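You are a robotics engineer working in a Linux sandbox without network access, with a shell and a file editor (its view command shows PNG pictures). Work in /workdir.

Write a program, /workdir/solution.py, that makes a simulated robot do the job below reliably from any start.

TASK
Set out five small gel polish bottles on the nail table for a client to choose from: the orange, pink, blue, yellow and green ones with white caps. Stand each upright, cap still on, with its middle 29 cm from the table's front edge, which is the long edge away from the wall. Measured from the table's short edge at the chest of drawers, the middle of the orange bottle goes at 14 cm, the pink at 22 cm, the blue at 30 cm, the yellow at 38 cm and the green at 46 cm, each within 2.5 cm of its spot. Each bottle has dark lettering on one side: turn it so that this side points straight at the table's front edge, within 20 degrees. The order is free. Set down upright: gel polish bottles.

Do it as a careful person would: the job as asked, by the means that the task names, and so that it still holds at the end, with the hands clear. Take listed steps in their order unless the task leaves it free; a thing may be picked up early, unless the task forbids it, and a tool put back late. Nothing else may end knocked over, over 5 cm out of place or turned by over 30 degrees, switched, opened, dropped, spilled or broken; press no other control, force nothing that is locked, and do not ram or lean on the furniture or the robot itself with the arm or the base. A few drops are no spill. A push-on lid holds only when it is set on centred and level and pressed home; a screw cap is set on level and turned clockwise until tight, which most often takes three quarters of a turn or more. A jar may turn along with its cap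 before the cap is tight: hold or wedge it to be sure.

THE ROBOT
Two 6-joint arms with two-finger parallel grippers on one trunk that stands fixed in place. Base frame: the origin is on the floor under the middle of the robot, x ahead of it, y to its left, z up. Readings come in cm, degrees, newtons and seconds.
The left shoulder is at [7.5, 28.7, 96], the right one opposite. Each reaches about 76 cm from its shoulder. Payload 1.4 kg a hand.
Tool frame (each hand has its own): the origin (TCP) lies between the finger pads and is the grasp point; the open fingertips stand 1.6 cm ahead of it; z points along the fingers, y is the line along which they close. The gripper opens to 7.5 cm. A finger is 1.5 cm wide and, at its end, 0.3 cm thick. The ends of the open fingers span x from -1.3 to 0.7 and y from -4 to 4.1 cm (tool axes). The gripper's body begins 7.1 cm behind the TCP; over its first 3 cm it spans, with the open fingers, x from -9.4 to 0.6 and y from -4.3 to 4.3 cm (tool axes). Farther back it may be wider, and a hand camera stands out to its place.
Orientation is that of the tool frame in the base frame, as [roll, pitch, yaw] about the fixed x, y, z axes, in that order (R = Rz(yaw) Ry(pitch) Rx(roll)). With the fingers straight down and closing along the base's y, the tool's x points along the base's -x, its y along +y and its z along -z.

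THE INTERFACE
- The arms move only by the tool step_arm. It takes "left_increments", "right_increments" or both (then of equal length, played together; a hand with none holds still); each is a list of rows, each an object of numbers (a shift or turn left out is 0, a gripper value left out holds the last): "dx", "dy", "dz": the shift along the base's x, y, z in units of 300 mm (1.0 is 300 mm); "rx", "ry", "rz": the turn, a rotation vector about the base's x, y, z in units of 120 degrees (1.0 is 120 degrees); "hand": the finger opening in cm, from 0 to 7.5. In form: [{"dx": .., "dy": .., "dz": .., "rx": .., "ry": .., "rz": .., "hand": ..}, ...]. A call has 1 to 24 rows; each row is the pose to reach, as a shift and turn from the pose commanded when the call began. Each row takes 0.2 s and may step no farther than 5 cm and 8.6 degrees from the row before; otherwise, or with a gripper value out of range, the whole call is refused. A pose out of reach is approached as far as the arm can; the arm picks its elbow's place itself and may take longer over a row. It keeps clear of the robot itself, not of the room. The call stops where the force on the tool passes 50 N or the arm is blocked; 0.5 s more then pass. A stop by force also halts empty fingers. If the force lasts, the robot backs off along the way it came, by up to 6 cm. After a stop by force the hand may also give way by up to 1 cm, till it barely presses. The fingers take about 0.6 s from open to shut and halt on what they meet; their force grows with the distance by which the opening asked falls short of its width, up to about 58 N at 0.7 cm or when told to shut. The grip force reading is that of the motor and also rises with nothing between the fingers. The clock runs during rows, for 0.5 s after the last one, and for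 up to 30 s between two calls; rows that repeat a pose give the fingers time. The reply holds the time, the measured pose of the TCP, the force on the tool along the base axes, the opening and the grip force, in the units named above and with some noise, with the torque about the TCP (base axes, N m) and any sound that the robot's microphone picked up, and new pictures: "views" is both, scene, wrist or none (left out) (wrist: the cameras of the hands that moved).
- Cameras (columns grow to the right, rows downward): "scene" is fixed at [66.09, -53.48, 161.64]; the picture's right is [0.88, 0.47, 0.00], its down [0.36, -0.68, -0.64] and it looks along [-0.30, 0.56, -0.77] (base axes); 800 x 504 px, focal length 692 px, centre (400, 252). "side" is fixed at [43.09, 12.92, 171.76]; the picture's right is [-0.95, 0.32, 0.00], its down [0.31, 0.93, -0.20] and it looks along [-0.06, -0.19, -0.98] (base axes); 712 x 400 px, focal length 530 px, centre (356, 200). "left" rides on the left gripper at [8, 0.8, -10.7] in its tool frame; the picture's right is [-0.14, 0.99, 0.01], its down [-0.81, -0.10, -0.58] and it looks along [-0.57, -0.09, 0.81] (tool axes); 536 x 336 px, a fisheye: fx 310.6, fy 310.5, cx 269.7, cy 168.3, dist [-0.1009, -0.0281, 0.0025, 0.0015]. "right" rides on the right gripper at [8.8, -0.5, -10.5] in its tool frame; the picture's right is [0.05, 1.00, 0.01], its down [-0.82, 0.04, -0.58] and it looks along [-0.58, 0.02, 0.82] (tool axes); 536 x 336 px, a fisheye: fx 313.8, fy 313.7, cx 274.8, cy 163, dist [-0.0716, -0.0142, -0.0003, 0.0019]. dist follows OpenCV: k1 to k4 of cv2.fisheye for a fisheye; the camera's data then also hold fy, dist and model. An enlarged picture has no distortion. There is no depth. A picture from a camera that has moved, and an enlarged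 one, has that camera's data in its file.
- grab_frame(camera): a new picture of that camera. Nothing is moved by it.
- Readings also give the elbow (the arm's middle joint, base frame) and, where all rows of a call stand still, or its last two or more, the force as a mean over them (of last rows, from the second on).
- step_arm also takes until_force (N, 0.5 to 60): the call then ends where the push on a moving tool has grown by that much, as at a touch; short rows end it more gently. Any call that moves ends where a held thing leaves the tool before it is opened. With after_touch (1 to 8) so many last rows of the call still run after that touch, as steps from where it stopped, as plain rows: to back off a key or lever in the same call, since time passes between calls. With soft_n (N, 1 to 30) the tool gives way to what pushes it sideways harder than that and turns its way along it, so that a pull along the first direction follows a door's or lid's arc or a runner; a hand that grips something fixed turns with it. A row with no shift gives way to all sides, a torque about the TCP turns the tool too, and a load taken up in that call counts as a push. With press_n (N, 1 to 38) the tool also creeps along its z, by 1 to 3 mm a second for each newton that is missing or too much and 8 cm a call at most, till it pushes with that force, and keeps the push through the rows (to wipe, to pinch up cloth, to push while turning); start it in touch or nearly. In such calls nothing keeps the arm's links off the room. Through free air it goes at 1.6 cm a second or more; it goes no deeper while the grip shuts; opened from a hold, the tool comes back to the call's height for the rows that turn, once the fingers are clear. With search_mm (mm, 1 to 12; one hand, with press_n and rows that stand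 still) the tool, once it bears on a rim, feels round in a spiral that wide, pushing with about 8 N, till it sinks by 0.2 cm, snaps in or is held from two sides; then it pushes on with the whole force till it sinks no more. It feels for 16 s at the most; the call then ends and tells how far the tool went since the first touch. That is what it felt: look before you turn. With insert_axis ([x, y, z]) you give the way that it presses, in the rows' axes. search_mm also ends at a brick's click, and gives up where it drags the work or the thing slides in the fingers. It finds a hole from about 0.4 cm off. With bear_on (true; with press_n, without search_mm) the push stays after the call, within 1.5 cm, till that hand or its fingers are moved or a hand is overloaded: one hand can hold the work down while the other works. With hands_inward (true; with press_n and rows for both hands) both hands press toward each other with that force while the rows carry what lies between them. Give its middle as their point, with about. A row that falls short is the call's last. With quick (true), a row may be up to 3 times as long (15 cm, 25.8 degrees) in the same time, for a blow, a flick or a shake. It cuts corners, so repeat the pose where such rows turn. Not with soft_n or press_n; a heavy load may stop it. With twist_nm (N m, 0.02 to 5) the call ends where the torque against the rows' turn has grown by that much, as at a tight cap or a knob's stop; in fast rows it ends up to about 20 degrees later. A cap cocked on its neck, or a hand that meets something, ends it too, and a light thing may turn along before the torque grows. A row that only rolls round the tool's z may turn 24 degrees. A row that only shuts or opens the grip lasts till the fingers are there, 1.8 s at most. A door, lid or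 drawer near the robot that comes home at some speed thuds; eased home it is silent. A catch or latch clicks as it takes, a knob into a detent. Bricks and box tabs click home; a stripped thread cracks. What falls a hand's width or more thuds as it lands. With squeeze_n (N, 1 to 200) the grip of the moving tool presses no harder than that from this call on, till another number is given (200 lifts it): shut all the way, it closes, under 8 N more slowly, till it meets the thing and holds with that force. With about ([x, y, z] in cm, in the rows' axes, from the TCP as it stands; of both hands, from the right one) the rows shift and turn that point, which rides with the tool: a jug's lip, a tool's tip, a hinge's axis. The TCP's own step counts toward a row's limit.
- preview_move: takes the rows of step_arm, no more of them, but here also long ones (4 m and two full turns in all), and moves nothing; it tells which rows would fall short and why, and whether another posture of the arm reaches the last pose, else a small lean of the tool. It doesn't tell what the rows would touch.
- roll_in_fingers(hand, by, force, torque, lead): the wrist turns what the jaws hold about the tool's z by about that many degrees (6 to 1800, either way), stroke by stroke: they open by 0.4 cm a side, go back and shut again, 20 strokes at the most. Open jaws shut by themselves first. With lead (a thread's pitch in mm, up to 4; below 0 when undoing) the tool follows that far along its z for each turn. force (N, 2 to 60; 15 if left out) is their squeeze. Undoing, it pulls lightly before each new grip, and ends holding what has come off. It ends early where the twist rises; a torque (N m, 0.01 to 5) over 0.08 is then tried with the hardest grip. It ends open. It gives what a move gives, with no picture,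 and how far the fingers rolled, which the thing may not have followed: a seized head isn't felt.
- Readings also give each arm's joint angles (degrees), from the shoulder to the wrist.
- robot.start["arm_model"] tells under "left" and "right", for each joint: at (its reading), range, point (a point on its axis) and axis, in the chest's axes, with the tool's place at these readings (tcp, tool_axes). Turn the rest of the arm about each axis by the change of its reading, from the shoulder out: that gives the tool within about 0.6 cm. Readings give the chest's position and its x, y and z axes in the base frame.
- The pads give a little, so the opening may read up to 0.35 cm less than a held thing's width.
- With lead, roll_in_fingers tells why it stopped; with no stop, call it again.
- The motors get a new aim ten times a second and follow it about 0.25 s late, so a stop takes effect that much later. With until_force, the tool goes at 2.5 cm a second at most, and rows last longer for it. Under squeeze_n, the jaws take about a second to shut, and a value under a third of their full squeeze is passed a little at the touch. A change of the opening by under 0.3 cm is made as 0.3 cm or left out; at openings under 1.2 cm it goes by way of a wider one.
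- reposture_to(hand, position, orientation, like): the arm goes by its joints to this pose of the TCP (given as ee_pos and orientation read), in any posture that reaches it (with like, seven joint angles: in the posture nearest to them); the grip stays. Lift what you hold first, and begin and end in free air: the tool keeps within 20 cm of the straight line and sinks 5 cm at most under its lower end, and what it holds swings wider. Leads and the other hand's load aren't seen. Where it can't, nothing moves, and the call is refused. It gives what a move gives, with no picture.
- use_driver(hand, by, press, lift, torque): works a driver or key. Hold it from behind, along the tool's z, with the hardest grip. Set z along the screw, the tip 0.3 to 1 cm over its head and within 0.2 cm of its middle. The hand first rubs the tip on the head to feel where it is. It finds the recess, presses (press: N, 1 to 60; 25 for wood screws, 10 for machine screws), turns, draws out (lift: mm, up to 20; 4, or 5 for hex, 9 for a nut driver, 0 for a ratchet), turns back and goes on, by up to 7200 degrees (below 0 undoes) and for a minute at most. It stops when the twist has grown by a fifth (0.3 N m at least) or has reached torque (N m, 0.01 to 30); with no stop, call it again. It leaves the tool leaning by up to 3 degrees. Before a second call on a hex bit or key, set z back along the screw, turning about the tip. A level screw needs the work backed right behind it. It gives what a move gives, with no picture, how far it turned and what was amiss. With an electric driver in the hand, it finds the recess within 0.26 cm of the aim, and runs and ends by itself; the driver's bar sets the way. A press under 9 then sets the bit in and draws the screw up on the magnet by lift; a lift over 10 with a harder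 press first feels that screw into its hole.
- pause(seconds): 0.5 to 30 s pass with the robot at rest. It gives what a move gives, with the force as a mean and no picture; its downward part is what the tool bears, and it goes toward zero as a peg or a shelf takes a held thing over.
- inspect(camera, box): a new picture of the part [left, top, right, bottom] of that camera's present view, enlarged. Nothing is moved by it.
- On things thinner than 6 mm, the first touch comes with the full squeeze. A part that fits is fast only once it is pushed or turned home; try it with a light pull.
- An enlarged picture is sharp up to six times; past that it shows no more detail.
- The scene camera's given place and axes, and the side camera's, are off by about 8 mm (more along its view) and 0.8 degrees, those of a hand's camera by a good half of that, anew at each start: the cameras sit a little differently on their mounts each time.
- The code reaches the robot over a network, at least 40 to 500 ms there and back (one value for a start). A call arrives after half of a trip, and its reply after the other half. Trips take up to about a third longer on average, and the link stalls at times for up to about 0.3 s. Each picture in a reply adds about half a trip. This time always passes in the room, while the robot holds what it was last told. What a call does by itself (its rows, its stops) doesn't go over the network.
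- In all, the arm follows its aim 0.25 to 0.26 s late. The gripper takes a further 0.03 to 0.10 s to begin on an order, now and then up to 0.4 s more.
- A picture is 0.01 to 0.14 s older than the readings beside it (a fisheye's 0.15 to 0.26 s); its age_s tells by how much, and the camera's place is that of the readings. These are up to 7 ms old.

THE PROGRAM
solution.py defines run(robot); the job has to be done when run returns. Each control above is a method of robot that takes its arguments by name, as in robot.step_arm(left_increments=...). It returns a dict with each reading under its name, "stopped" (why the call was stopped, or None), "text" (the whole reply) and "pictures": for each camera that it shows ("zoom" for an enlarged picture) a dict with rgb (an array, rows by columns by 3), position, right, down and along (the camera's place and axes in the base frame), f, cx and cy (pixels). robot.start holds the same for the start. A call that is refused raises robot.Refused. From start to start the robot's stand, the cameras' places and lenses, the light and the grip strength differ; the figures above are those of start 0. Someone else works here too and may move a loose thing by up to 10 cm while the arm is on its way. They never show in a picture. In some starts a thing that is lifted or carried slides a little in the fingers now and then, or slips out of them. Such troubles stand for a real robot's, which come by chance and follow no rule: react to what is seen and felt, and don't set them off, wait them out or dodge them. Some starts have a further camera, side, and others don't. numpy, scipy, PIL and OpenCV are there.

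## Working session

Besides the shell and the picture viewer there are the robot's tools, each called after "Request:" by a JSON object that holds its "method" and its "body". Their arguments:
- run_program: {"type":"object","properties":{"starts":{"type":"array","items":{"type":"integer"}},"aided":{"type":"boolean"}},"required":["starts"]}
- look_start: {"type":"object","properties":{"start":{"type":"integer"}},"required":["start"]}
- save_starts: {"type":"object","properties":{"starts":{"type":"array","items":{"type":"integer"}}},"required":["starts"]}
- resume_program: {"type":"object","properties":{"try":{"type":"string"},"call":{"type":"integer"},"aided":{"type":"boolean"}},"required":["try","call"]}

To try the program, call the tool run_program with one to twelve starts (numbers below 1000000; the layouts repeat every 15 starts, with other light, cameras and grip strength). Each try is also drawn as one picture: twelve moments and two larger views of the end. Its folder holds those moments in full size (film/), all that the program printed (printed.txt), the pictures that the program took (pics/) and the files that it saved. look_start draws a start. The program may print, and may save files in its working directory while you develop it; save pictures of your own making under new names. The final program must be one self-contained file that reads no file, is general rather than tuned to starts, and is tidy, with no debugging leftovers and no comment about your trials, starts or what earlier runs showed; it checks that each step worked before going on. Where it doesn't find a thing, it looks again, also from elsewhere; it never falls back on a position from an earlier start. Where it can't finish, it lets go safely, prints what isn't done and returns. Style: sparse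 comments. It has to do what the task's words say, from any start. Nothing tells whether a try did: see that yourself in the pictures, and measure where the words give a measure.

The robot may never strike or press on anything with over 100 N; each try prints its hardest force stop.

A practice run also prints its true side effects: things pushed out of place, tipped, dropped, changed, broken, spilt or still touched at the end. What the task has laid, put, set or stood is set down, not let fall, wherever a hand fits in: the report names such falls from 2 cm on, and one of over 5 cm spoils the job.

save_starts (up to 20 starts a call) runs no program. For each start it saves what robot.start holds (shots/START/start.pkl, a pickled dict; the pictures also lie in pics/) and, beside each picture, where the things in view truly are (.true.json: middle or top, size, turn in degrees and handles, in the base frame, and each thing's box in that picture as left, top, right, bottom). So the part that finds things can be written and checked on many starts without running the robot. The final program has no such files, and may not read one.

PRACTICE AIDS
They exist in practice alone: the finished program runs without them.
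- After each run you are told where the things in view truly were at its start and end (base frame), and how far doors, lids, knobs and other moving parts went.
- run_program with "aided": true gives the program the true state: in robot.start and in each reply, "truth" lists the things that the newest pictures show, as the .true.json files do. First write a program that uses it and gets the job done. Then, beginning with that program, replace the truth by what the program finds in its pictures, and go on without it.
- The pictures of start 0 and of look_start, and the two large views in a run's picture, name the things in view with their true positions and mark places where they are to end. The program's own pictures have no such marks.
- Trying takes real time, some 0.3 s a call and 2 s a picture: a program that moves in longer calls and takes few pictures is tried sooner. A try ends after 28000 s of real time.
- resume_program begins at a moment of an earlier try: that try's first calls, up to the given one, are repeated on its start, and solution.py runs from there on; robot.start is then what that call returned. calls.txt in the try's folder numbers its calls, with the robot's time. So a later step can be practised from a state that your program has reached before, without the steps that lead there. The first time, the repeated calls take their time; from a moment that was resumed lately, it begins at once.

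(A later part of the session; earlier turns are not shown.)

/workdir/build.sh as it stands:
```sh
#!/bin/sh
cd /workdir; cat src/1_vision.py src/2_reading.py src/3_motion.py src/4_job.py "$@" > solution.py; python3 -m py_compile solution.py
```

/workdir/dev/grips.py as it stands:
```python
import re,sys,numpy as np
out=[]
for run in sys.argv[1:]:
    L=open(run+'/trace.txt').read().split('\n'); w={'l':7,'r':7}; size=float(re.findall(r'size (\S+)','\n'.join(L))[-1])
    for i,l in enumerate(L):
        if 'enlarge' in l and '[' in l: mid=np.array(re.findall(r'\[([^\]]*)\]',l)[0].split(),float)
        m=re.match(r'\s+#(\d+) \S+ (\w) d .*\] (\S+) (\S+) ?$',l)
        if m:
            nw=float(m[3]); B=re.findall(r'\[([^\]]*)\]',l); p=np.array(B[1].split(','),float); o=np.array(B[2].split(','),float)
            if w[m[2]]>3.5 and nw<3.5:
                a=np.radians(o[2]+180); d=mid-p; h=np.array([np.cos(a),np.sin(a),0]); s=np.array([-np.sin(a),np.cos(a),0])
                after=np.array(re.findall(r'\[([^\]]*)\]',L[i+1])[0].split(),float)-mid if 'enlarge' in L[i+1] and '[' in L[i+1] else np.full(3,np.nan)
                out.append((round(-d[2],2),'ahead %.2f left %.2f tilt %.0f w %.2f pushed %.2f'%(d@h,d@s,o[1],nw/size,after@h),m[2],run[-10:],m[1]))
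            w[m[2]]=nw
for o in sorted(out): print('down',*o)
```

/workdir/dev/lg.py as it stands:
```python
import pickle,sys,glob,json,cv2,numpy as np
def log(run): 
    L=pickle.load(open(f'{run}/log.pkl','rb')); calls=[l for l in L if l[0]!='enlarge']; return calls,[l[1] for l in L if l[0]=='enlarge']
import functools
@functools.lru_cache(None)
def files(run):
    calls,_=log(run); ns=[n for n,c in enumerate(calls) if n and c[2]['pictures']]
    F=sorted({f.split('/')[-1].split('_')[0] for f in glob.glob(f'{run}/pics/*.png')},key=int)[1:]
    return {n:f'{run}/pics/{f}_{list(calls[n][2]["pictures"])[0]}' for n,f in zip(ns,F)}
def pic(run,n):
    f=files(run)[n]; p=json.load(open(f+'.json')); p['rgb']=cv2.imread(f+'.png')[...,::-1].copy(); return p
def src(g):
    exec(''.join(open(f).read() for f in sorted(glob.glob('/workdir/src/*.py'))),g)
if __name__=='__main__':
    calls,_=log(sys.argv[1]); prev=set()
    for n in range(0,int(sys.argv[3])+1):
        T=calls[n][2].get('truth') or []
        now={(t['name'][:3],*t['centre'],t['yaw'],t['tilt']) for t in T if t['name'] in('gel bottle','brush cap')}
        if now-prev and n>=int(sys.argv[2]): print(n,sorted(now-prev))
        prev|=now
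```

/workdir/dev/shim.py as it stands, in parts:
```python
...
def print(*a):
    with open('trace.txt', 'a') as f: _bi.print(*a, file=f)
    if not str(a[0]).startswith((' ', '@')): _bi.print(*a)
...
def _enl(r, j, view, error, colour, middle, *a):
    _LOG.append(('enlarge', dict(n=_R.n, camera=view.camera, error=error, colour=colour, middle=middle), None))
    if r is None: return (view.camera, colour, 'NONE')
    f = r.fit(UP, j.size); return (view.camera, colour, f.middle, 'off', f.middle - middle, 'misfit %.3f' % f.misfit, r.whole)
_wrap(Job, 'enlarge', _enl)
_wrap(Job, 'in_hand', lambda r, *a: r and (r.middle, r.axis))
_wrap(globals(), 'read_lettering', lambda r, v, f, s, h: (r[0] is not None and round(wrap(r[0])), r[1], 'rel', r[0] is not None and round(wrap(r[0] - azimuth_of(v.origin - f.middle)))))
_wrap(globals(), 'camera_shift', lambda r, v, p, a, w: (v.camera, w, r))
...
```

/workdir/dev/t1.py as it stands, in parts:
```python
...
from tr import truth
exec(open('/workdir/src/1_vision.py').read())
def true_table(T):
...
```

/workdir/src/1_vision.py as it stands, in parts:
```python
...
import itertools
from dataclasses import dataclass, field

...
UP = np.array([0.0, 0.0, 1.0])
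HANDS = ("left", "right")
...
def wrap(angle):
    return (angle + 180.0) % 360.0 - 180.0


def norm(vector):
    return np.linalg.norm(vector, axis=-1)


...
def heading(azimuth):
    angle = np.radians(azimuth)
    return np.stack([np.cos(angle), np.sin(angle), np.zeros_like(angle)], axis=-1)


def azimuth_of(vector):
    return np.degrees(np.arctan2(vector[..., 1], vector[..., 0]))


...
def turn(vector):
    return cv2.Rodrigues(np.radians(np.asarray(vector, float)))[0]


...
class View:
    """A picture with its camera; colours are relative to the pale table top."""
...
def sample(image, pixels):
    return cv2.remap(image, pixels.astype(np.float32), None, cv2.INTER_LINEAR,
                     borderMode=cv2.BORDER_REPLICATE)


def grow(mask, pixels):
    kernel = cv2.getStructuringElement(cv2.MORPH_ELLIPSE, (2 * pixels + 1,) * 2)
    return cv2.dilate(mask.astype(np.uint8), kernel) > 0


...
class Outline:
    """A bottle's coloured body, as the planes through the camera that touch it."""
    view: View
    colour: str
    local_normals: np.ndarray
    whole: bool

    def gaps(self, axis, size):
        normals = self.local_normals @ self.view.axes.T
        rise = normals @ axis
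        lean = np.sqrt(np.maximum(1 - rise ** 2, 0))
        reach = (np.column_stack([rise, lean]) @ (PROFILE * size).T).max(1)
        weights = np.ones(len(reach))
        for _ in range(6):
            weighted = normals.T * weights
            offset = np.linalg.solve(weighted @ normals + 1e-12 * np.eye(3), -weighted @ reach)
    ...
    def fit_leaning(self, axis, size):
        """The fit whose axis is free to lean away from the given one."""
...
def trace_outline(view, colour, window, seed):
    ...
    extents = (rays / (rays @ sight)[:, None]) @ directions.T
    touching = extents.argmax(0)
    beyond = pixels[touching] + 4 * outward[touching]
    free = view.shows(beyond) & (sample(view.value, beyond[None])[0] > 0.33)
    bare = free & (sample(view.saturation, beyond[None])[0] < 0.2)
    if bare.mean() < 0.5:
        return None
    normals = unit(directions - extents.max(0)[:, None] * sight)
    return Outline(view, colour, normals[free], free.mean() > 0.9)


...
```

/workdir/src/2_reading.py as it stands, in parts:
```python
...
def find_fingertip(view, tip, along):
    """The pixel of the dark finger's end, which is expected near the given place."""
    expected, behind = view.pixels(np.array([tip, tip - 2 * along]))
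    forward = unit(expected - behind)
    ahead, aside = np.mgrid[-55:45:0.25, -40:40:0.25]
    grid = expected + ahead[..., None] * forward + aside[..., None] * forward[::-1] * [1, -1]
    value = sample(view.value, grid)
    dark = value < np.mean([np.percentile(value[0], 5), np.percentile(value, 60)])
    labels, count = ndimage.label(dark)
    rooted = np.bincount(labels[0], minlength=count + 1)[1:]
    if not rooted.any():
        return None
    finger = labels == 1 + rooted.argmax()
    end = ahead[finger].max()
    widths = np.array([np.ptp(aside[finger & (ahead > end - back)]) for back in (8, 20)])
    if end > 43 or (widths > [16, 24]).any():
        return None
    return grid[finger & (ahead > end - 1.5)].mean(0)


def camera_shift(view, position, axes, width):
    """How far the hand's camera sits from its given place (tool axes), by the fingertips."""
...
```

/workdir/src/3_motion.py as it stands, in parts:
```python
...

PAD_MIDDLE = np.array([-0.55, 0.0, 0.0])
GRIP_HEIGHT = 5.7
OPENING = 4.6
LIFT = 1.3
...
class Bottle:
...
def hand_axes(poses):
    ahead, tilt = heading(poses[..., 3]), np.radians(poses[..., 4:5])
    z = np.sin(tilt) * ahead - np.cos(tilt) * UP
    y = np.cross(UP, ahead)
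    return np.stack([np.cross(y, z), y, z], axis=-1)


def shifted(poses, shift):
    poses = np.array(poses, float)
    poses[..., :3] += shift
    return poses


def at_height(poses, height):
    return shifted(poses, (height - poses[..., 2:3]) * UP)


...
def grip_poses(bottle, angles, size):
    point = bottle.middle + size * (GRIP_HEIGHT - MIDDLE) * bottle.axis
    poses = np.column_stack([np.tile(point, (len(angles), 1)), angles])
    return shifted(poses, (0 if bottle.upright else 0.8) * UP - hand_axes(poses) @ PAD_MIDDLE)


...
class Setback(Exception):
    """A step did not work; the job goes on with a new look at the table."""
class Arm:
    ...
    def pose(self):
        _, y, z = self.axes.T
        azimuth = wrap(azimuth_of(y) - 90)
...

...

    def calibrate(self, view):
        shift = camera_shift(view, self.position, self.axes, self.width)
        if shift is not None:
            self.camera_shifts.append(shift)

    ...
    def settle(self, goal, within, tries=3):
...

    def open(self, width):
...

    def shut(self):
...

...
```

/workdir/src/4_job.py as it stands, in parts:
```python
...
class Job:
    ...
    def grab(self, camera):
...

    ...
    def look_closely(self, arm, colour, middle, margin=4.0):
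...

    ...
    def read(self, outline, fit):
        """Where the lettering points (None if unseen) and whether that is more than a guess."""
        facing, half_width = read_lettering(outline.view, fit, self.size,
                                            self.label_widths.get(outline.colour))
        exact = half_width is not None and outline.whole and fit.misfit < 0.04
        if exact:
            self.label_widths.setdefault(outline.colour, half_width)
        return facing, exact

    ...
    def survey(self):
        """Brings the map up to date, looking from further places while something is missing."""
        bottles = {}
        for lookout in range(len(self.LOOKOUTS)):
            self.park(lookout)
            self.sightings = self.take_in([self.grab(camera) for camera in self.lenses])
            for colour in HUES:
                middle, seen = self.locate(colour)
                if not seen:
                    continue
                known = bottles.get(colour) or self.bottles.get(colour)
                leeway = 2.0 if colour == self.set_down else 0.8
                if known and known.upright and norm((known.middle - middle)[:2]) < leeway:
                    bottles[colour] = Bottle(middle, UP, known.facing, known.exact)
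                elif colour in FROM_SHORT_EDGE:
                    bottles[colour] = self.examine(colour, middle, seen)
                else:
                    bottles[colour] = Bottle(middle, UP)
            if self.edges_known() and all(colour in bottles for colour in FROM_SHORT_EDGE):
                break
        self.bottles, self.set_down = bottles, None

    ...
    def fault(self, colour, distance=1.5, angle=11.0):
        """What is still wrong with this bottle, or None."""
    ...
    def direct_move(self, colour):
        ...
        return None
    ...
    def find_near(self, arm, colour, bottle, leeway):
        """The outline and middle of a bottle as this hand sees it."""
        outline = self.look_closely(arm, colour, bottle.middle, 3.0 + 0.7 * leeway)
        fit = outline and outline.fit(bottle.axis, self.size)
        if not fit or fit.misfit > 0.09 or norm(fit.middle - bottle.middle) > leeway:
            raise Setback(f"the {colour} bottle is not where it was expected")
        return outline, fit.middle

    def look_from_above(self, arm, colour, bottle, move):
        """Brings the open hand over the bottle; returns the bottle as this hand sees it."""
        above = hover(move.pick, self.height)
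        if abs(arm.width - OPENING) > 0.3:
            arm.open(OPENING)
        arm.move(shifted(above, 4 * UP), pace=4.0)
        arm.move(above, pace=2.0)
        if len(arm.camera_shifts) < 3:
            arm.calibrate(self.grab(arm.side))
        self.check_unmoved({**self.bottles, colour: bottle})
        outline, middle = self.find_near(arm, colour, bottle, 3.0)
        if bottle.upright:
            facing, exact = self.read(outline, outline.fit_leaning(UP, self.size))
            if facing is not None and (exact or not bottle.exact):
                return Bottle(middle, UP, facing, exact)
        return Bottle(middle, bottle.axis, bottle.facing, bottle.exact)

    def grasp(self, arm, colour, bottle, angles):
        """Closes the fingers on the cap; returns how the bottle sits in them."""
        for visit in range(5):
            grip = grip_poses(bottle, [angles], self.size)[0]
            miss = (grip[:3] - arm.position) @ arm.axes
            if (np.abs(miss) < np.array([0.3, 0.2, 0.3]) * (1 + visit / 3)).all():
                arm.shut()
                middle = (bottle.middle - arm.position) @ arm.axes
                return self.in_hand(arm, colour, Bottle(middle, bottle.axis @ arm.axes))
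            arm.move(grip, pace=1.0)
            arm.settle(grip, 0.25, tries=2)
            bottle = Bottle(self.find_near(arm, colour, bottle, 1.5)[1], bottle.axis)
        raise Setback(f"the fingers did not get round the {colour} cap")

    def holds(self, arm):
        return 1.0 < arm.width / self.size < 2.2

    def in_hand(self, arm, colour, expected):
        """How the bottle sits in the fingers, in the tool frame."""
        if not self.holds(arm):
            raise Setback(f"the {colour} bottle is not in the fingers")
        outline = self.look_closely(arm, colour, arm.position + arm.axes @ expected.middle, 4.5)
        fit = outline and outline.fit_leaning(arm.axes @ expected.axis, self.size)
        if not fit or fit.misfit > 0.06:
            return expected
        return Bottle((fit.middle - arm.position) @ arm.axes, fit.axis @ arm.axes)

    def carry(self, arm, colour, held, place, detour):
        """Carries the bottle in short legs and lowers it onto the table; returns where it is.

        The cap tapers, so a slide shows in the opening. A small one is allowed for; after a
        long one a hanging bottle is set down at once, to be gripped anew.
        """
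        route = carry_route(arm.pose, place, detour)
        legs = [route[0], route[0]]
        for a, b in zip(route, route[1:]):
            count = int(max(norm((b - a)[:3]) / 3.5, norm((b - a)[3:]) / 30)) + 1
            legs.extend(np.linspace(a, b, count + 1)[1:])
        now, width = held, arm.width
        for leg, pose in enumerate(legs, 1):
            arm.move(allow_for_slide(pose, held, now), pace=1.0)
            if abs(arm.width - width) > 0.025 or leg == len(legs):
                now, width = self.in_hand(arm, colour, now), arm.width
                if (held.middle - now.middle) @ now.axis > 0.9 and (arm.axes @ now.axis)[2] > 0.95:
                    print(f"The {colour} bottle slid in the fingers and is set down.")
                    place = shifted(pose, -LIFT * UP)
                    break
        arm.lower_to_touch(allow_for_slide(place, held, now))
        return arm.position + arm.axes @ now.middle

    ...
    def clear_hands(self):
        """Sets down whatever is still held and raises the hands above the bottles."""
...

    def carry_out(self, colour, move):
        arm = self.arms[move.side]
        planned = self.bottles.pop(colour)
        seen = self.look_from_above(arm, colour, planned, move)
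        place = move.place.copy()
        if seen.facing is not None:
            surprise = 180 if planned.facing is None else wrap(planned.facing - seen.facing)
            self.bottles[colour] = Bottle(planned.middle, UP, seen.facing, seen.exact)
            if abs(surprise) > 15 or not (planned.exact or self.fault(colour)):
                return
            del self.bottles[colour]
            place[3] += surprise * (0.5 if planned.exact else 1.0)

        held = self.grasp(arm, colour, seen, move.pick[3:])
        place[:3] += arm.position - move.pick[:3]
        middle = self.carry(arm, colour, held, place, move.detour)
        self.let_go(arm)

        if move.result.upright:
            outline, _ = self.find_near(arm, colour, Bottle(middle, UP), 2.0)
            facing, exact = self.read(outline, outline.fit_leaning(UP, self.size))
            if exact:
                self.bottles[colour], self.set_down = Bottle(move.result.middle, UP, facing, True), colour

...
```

```bash
cd /workdir; cat > dev/ed.py <<'E'
def sub(f,a,b):
    s=open(f).read(); assert s.count(a)==1,(f,a,s.count(a)); open(f,'w').write(s.replace(a,b))
def between(f,a,b,new):
    s=open(f).read(); i=s.index(a); j=s.index(b,i) if b else len(s); open(f,'w').write(s[:i]+new+s[j:])
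V,R,M,J='src/1_vision.py','src/2_reading.py','src/3_motion.py','src/4_job.py'
E
python3 - <<'E'
exec(open('dev/ed.py').read())
sub(M,"[-0.55, 0.0, 0.0])\nGRIP_HEIGHT = 5.7","[-0.5, 0.0, 0.0])\nGRIP_HEIGHT = 6.1")
sub(R,'''    labels, count = ndimage.label(dark)
''','''    dark &= value * sample(view.saturation, grid) < 0.1
    labels, count = ndimage.label(grow(~grow(~dark, 5), 5))
''')
sub(J,'''        if len(arm.camera_shifts) < 3:
            arm.calibrate(self.grab(arm.side))
        self.check_unmoved''','''        self.check_unmoved''')
sub(J,'''as this hand sees it."""
        outline = self.look_closely''','''as this hand sees it."""
        if len(arm.camera_shifts) < 3:
            arm.calibrate(self.grab(arm.side))
        outline = self.look_closely''')
sub(J,'''            miss = (grip[:3] - arm.position) @ arm.axes
            if (np.abs(miss) < np.array([0.3, 0.2, 0.3]) * (1 + visit / 3)).all():''','''            miss = (grip[:3] - arm.position) @ turn(grip[3] * UP)
            if np.abs(miss).max() < 0.22 + 0.06 * visit:''')
sub(J,"for visit in range(5):","for visit in range(6):")
E
cat > dev/tips2.py <<'E'
import sys; sys.path.insert(0,'/workdir/dev')
from lg import *; src(globals())
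np.set_printoptions(precision=2,suppress=True,linewidth=200)
for run in sys.argv[1:]:
    calls,_=log(run); rd=dict(calls[0][2]); out={s:[] for s in HANDS}
    for n,(name,kw,r) in enumerate(calls):
        if name=='step_arm': rd.update(r)
        if name=='grab_frame' and kw['camera'] in HANDS:
            s=kw['camera']; out[s].append(camera_shift(View(s,pic(run,n)),np.array(rd[s+'_ee_pos']),Rotation.from_euler('xyz',rd[s+'_orientation'],degrees=True).as_matrix(),rd[s+'_width']))
    for s in HANDS:
        g=[x for x in out[s] if x is not None]; print(run[5:],s,len(g),'/',len(out[s]),*((np.median(g,0),'range',np.ptp(g,axis=0)) if g else ()))
E
python3 dev/tips2.py runs/010_start2 runs/007_*; python3 dev/tips.py | tail -1
```

```text
010_start2 left 16 / 18 [-0.53  0.25  0.4 ] range [0.1  0.06 0.12]
010_start2 right 15 / 15 [-0.14 -0.2   0.04] range [0.08 0.12 0.07]
007_start1 left 7 / 7 [-0.45 -0.09 -0.48] range [0.03 0.06 0.03]
007_start1 right 5 / 7 [ 0.04 -0.07  0.27] range [0.1  0.01 0.1 ]
007_start2 left 6 / 6 [-0.52  0.23  0.4 ] range [0.03 0.05 0.04]
007_start2 right 6 / 6 [-0.14 -0.21  0.06] range [0.06 0.03 0.08]
007_start4 left 0 / 6
007_start4 right 3 / 6 [ 0.27  0.35 -0.11] range [0.01 0.02 0.01]
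007_start5 left 5 / 6 [ 0.1  -0.2   0.87] range [0.05 0.05 0.07]
007_start5 right 3 / 6 [ 0.21 -0.01 -0.44] range [0.06 0.01 0.12]
007_start6 left 9 / 9 [ 0.29  0.55 -0.33] range [0.06 0.02 0.08]
007_start6 right 9 / 9 [-0.11 -0.21  0.36] range [0.06 0.07 0.13]
007_start7 left 7 / 7 [-0.3  -0.    0.18] range [0.07 0.06 0.11]
007_start7 right 7 / 7 [-0.37  0.02  0.38] range [0.05 0.03 0.08]
33 87 median [-0.03  0.09  0.06] mean [0.02 0.13 0.06] sd [0.43 0.26 0.45]
```

```bash
cd /workdir && cat > dev/yaw.py <<'E'
import sys; sys.path.insert(0,'/workdir/dev')
from lg import *; src(globals())
for run in sys.argv[1:]:
    calls,_=log(run); held=None; prev=None
    for n,(name,kw,r) in enumerate(calls):
        if name!='step_arm': continue
        S='left' if 'left_increments' in kw else 'right'; p=np.array(r[S+'_ee_pos']); R=Rotation.from_euler('xyz',r[S+'_orientation'],degrees=True).as_matrix()
        h=kw[S+'_increments'][-1].get('hand'); f=lambda name:min([t for t in r['truth'] if t['name']==name],key=lambda t:norm(np.array(t['centre'])-p),default=None)
        t,c=f('gel bottle'),f('brush cap')
        if not t or not c: continue
        rel=(t['yaw']-azimuth_of(R[:,1]),c['yaw']-t['yaw'])
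        if h==0: held=[]; r0=prev; n0=n
        if held is not None:
            held.append(rel)
            if h and h>1: print(run[-10:],n0,*['%d'%round(wrap(x[0]-r0[0])) for x in held],'| cap',max(abs(wrap(x[1])) for x in held)); held=None
        prev=rel
E
python3 dev/yaw.py runs/010_start2 runs/007_start6 runs/007_start2
```

```text
010_start2 26 -11 -11 | cap 0.0
010_start2 44 5 5 | cap 0.0
010_start2 64 -10 -10 -10 -10 -10 -10 -10 -10 -10 -10 -10 -10 -10 -10 | cap 0.0
010_start2 98 -4 -4 -4 -5 -4 -4 -4 | cap 0.0
010_start2 124 3 3 3 3 3 3 3 3 3 3 3 3 3 3 3 3 | cap 0.0
010_start2 159 5 5 | cap 0.0
010_start2 177 5 5 5 5 4 5 5 5 5 5 5 5 5 4 | cap 0.0
010_start2 213 13 13 13 13 13 13 13 13 13 13 13 13 13 13 13 | cap 0.0
010_start2 250 7 7 7 7 7 7 7 7 7 7 7 7 7 | cap 0.0
010_start2 280 -9 -9 | cap 0.0
010_start2 302 -6 -6 -6 -6 -6 -6 -6 -6 -6 -6 -6 -6 -6 | cap 0.0
010_start2 333 9 9 9 9 10 9 9 10 10 10 9 10 10 | cap 0.0
007_start6 26 0 0 0 0 0 0 0 0 0 0 0 0 0 | cap 0.0
007_start6 58 0 0 0 -1 -1 -1 -1 -1 -1 -1 -1 -1 -1 | cap 0.0
007_start6 89 0 0 0 0 0 1 1 1 1 1 1 1 1 0 | cap 0.0
007_start6 123 -2 -2 -2 -2 -2 -2 -2 -2 -2 -2 -2 -2 -3 -3 | cap 0.0
007_start6 156 0 0 0 0 1 0 0 0 0 0 0 0 0 0 | cap 0.0
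007_start6 193 0 0 1 1 1 1 0 1 1 1 1 1 1 1 3 | cap 0.0
007_start6 229 0 0 0 0 0 0 0 0 0 0 0 0 0 0 | cap 0.0
007_start6 265 0 0 0 1 0 0 0 0 0 0 0 0 0 0 0 | cap 0.0
007_start2 25 0 0 0 0 0 0 0 0 0 0 0 0 -1 -1 | cap 0.0
007_start2 59 0 0 0 0 -1 -1 0 -1 -1 -1 -1 -1 -1 | cap 0.0
007_start2 91 -2 -2 -2 -1 -2 -2 -2 -2 -2 -1 -1 -2 -2 -1 | cap 0.0
007_start2 128 1 1 8 8 8 8 8 8 8 8 8 | cap 0.0
007_start2 158 -2 -2 -3 -4 -4 -4 -4 -4 -4 -4 | cap 0.0
```

```bash
cd /workdir && python3 dev/yaw.py runs/008_start2; python3 - <<'E'
exec(open('dev/ed.py').read())
between(J,"    def grasp(self","    def holds",'''    def close_in(self, arm, colour, bottle, angles):
        """Brings the open fingers round the cap; returns the bottle as last seen."""
        for visit in range(6):
            grip = grip_poses(bottle, [angles], self.size)[0]
            miss = (grip[:3] - arm.position) @ turn(grip[3] * UP)
            if np.abs(miss).max() < 0.22 + 0.06 * visit:
                return bottle
            arm.move(grip, pace=1.0)
            arm.settle(grip, 0.25, tries=2)
            bottle = replace(bottle, middle=self.find_near(arm, colour, bottle, 1.5)[1])
        raise Setback(f"the fingers did not get round the {colour} cap")

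''')
between(J,"    def in_hand(self","    def carry(self",'''    def in_hand(self, arm, colour, expected):
        """How the bottle sits in the fingers, relative to the hand."""
        if not self.holds(arm):
            raise Setback(f"the {colour} cap is not in the fingers")
        outline = self.look_closely(arm, colour, arm.position + arm.axes @ expected.middle, 4.5)
        fit = outline and outline.fit_leaning(arm.axes @ expected.axis, self.size)
        if not fit or fit.misfit > 0.06:
            return expected
        facing, exact = self.read(outline, fit) if fit.axis[2] > 0.95 else (None, False)
        held = arm.relative(Bottle(fit.middle, fit.axis, facing, exact))
        return held if exact else replace(held, facing=expected.facing)

''')
between(J,"    def carry_out(self","        middle = self.carry(",'''    def carry_out(self, colour, move):
        arm = self.arms[move.side]
        planned = self.bottles.pop(colour)
        seen = self.look_from_above(arm, colour, planned, move)
        if seen.facing is not None:
            self.bottles[colour] = replace(seen, middle=planned.middle)
            as_planned = planned.facing is not None and abs(wrap(seen.facing - planned.facing)) < 15
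            if not (as_planned and self.fault(colour)):
                return
            del self.bottles[colour]

        seen = self.close_in(arm, colour, seen, move.pick[3:])
        arm.shut()
        held = self.in_hand(arm, colour, arm.relative(seen))
        place = move.place.copy()
        if planned.facing is not None:
            place[3] += np.clip(wrap(planned.facing - move.pick[3] - held.facing), -15, 15)
        arm_error = seen.middle - planned.middle
        place[:3] = move.result.middle + arm_error - hand_axes(place) @ held.middle
''')
sub(J,'''        now, width = held, arm.width
        for leg''','''        # The joints' friction holds back part of the lift till the arm swings out.
        legs[2] = shifted(legs[2], -0.5 * UP)
        now, width = held, arm.width
        for leg''')
sub(J,"place = shifted(pose, -LIFT * UP)","place = at_height(pose, place[2])")
sub(J,"return Bottle(middle, bottle.axis, bottle.facing, bottle.exact)","return replace(bottle, middle=middle)")
sub(J,"bottles[colour] = Bottle(middle, UP, known.facing, known.exact)","bottles[colour] = replace(known, middle=middle)")
sub(V,"import dataclass, field","import dataclass, field, replace")
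sub(M,'''    def calibrate(self, view):''','''    def relative(self, bottle):
        """The bottle in the tool frame, its lettering counted from the hand's azimuth."""
        facing = None if bottle.facing is None else bottle.facing - self.pose[3]
        return Bottle((bottle.middle - self.position) @ self.axes, bottle.axis @ self.axes, facing)

    def calibrate(self, view):''')
E
cat > dev/exp_grip.py <<'E'
def _work(self):
    self.survey()
    for colour, downs in (('green', (4.2, 4.0)), ('orange', (4.2, 4.4))):
        move = self.direct_move(colour); arm = self.arms[move.side]
        seen = self.look_from_above(arm, colour, self.bottles[colour], move); seen = self.close_in(arm, colour, seen, move.pick[3:]); middle = seen.middle; az = move.pick[3]
        for down in downs:
          for off in (-0.2, 0.1, 0.4, 0.7, 1.0):
            g = move.pick.copy(); g[:3] = middle + down * UP - off * heading(az)
            arm.move(g, pace=1.0); arm.settle(g, 0.12, 4)
            middle = self.look_closely(arm, colour, middle).fit(UP, self.size).middle
            arm.shut()
            h = self.in_hand(arm, colour, arm.relative(Bottle(middle, UP)))
            arm.open(OPENING)
            middle = arm.position + arm.axes @ h.middle
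        self.clear_hands(); self.survey()
Job.work = _work
Job.report = lambda s: None
E
./build.sh dev/shim.py dev/exp_grip.py
```

```text
008_start2 29 0 0 | cap 0.0
008_start2 36 0 0 | cap 0.0
008_start2 42 0 0 | cap 0.0
008_start2 49 -1 -1 | cap 0.0
008_start2 58 0 0 | cap 0.0
008_start2 67 7 8 | cap 0.0
```

Request:
{"method": "run_program", "body": {"starts": [2], "aided": true}}

```text
start 2: the program ran to its end; ended at 255 s after 182 calls; force stops 0; side effects: none; picture: runs/011_start2/film.png
truly, at the start (base frame, cm): gel bottle middle [37.0, -13.1, 78.9], turned -34.0 degrees; nail table top [69.9, 44.9, 76.7], turned -94.0 degrees; gel bottle middle [35.6, -5.0, 78.9], turned -164.0 degrees; gel bottle middle [38.1, 2.9, 78.9], turned -149.0 degrees; gel bottle middle [36.6, 11.0, 78.9], turned -144.0 degrees; gel bottle middle [39.1, 18.9, 78.9], turned -44.0 degrees; brush cap middle [37.0, -13.1, 80.5], turned -34.0 degrees; brush cap middle [36.6, 11.0, 80.5], turned -144.0 degrees; brush cap middle [35.6, -5.0, 80.5], turned -164.0 degrees; brush cap middle [39.1, 18.9, 80.5], turned -44.0 degrees; brush cap middle [38.1, 2.9, 80.5], turned -149.0 degrees; brush cap middle [40.9, 29.8, 80.5], turned 86.0 degrees; gel bottle middle [40.9, 29.8, 78.9], turned 86.0 degrees; worn emery board middle [58.9, 22.4, 76.9], turned -6.0 degrees; thirty second key middle [64.5, 8.7, 85.4], slid to -0.0 (shut 0.0, open 0.2); sixty second key middle [64.3, 4.7, 85.4], slid to -0.0 (shut 0.0, open 0.2)
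truly, at the end (base frame, cm): gel bottle middle [35.7, -12.3, 78.9], turned -37.0 degrees; nail table top [69.9, 44.9, 76.7], turned -94.0 degrees; gel bottle middle [35.6, -5.0, 78.9], turned -164.0 degrees; gel bottle middle [38.1, 2.9, 78.9], turned -149.0 degrees; gel bottle middle [36.6, 11.0, 78.9], turned -144.0 degrees; gel bottle middle [38.4, 19.4, 78.9], turned -46.0 degrees; brush cap middle [38.4, 19.4, 80.5], turned -46.0 degrees; brush cap middle [40.9, 29.8, 80.5], turned 86.0 degrees; brush cap middle [35.7, -12.3, 80.5], turned -37.0 degrees; brush cap middle [36.6, 11.0, 80.5], turned -144.0 degrees; gel bottle middle [40.9, 29.8, 78.9], turned 86.0 degrees; brush cap middle [35.6, -5.0, 80.5], turned -164.0 degrees; brush cap middle [38.1, 2.9, 80.5], turned -149.0 degrees; worn emery board middle [58.9, 22.4, 76.9], turned -6.0 degrees; wax picker pencil middle [59.6, 25.2, 77.0], turned -3.0 degrees; rhinestone wheel cover middle [60.7, 38.4, 77.8], turned to 141.5 degrees (shut 0.0, open 360.0)
truly, parts that move: thirty second key slides from 0 (shut) to 2 (open) mm: -0 at the start, -0 to -0 on the way, -0 at the end; sixty second key slides from 0 (shut) to 2 (open) mm: -0 at the start, -0 to -0 on the way, -0 at the end; ninety second key slides from 0 (shut) to 2 (open) mm: -0 at the start, -0 to -0 on the way, -0 at the end; rhinestone wheel cover turns from 0 (shut) to 360 (open) degrees: 141.5 at the start, 141.5 to 141.5 on the way, 141.5 at the end
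```

```bash
cd /workdir && python3 dev/yaw.py runs/011_start2 | awk '{print $2,"turned",$3}' | sort > /tmp/a; python3 dev/grips.py runs/011_start2 | awk '{print $NF,$0}' | sort | join - /tmp/a | cut -d' ' -f2-14,17- | sort -k4 -g; grep -c "read_lettering" runs/011_start2/trace.txt; grep -A1 "enlarge" runs/011_start2/trace.txt | grep -B1 read_lett | cut -c1-110 | tail -12
```

```text
down 4.1 ahead -0.27 left 0.03 tilt 25 w 1.51 pushed -0.00 r turned 0
down 4.08 ahead -0.23 left 0.04 tilt 25 w 1.57 pushed 0.02 l turned 0
down 4.11 ahead -0.23 left 0.09 tilt 25 w 1.57 pushed -0.04 l turned 0
down 3.86 ahead -0.20 left 0.03 tilt 24 w 1.59 pushed -0.03 l turned 0
down 4.44 ahead -0.12 left 0.19 tilt 25 w 1.51 pushed -0.05 r turned 0
down 3.74 ahead 0.02 left -0.26 tilt 25 w 1.60 pushed 0.06 l turned -2
down 4.25 ahead 0.11 left -0.04 tilt 25 w 1.59 pushed -0.04 r turned 0
down 4.1 ahead 0.18 left -0.28 tilt 25 w 1.60 pushed -0.00 r turned 0
down 4.43 ahead 0.21 left -0.18 tilt 25 w 1.60 pushed -0.01 r turned -1
down 4.38 ahead 0.28 left 0.20 tilt 26 w 1.59 pushed -0.04 r turned 0
down 4.11 ahead 0.41 left -0.07 tilt 25 w 1.59 pushed -0.04 l turned 0
down 3.9 ahead 0.42 left -0.26 tilt 25 w 1.60 pushed 0.00 l turned -1
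down 3.89 ahead 0.63 left -0.04 tilt 25 w 1.60 pushed 0.12 l turned 0
down 4.16 ahead 0.64 left -0.12 tilt 25 w 1.59 pushed 0.05 l turned 0
down 4.17 ahead 0.71 left 0.03 tilt 25 w 1.59 pushed 0.02 r turned 0
down 4.01 ahead 0.86 left 0.05 tilt 25 w 1.59 pushed 0.21 l turned 0
down 4.17 ahead 0.86 left 0.11 tilt 25 w 1.59 pushed 0.06 l turned 0
down 4.19 ahead 0.94 left -0.15 tilt 25 w 1.59 pushed 0.05 r turned 0
down 4.14 ahead 1.01 left -0.05 tilt 25 w 1.59 pushed 0.02 r turned -1
down 4.33 ahead 1.22 left -0.03 tilt 25 w 1.51 pushed 0.04 r turned -1
32
--
@154 enlarge: right orange [ 35.81 -11.68  78.76] off [-0.28  0.15  0.03] misfit 0.023 True (0.0s)
@154 read_lettering: -127 58.5 rel -16 (0.0s)
--
@163 enlarge: right orange [ 35.65 -11.45  78.78] off [-0.19  0.17 -0.02] misfit 0.024 False (0.0s)
@163 read_lettering: -127 57.5 rel -16 (0.0s)
--
@172 enlarge: right orange [ 35.47 -11.31  78.76] off [-0.13  0.12 -0.02] misfit 0.021 False (0.0s)
@172 read_lettering: -128 57.5 rel -16 (0.0s)
--
@182 enlarge: right orange [ 35.15 -12.12  78.52] off [-0.06  0.04  0.17] misfit 0.028 True (0.0s)
@182 read_lettering: -128 55.86734693877551 rel 2 (0.0s)
```

```bash
cd /workdir && python3 - <<'E'
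exec(open('dev/ed.py').read())
sub(V,'''    whole: bool

''','''    unhidden: float

    @property
    def whole(self):
        return self.unhidden > 0.9

''')
sub(V,"normals[free], free.mean() > 0.9)","normals[free], free.mean())")
sub(J,"and outline.whole and fit.misfit < 0.04","and outline.unhidden > 0.75 and fit.misfit < 0.04")
E
sed -i "s/f.misfit, r.whole)/f.misfit, '%.2f' % r.unhidden)/; s/round(wrap(r\[0\])), r\[1\], 'rel'/round(wrap(r[0])), r[1] and round(r[1]), 'rel'/" dev/shim.py; ./build.sh dev/shim.py
```

```text
(no output)
```

Request:
{"method": "run_program", "body": {"starts": [3], "aided": true}}

```text
start 3: the program ran to its end; ended at 250 s after 185 calls; force stops 0; side effects: none; picture: runs/012_start3/film.png
truly, at the start (base frame, cm): gel bottle middle [44.4, -8.3, 78.6], turned -27.0 degrees; nail table top [69.8, 53.3, 76.3], turned -87.0 degrees; gel bottle middle [42.0, -0.5, 78.6], turned -157.0 degrees; gel bottle middle [43.5, 7.6, 78.6], turned -142.0 degrees; gel bottle middle [41.0, 15.5, 78.6], turned -137.0 degrees; gel bottle middle [42.5, 23.6, 78.6], turned -37.0 degrees; brush cap middle [42.5, 23.6, 80.1], turned -37.0 degrees; brush cap middle [41.0, 15.5, 80.1], turned -137.0 degrees; brush cap middle [42.9, 34.7, 80.1], turned 93.0 degrees; brush cap middle [43.5, 7.6, 80.1], turned -142.0 degrees; gel bottle middle [42.9, 34.7, 78.6], turned 93.0 degrees; brush cap middle [42.0, -0.5, 80.1], turned -157.0 degrees; brush cap middle [44.4, -8.3, 80.1], turned -27.0 degrees; worn emery board middle [61.7, 29.6, 76.5], turned 1.0 degrees; wax picker pencil middle [62.0, 32.5, 76.7], turned 4.0 degrees; thirty second key middle [69.0, 16.7, 85.0], slid to -0.0 (shut 0.0, open 0.2)
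truly, at the end (base frame, cm): gel bottle middle [56.5, -8.1, 78.6], turned -86.0 degrees; nail table top [69.8, 53.3, 76.3], turned -87.0 degrees; gel bottle middle [56.5, -0.8, 78.6], turned -87.0 degrees; gel bottle middle [56.0, 7.1, 78.6], turned -86.0 degrees; gel bottle middle [55.6, 15.2, 78.6], turned -86.0 degrees; gel bottle middle [54.8, 23.1, 78.6], turned -87.0 degrees; brush cap middle [42.9, 34.7, 80.1], turned 93.0 degrees; gel bottle middle [42.9, 34.7, 78.6], turned 93.0 degrees; brush cap middle [54.8, 23.1, 80.1], turned -87.0 degrees; brush cap middle [55.6, 15.2, 80.1], turned -86.0 degrees; brush cap middle [56.5, -8.1, 80.1], turned -86.0 degrees; brush cap middle [56.0, 7.1, 80.1], turned -86.0 degrees; worn emery board middle [61.7, 29.6, 76.5], turned 1.0 degrees; brush cap middle [56.5, -0.8, 80.1], turned -87.0 degrees; wax picker pencil middle [62.0, 32.5, 76.7], turned 4.0 degrees
truly, parts that move: thirty second key slides from 0 (shut) to 2 (open) mm: -0 at the start, -0 to -0 on the way, -0 at the end; sixty second key slides from 0 (shut) to 2 (open) mm: -0 at the start, -0 to -0 on the way, -0 at the end; ninety second key slides from 0 (shut) to 2 (open) mm: -0 at the start, -0 to -0 on the way, -0 at the end; curing lamp drawer slides from 0 (shut) to 100 (open) mm: 0 at the start, 0 to 0 on the way, 0 at the end; tweezer arm turns from 0 (shut) to 3 (open) degrees: -0 at the start, -0 to -0 on the way, -0 at the end
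All five bottles stand on their spots with the lettering to the front.
```

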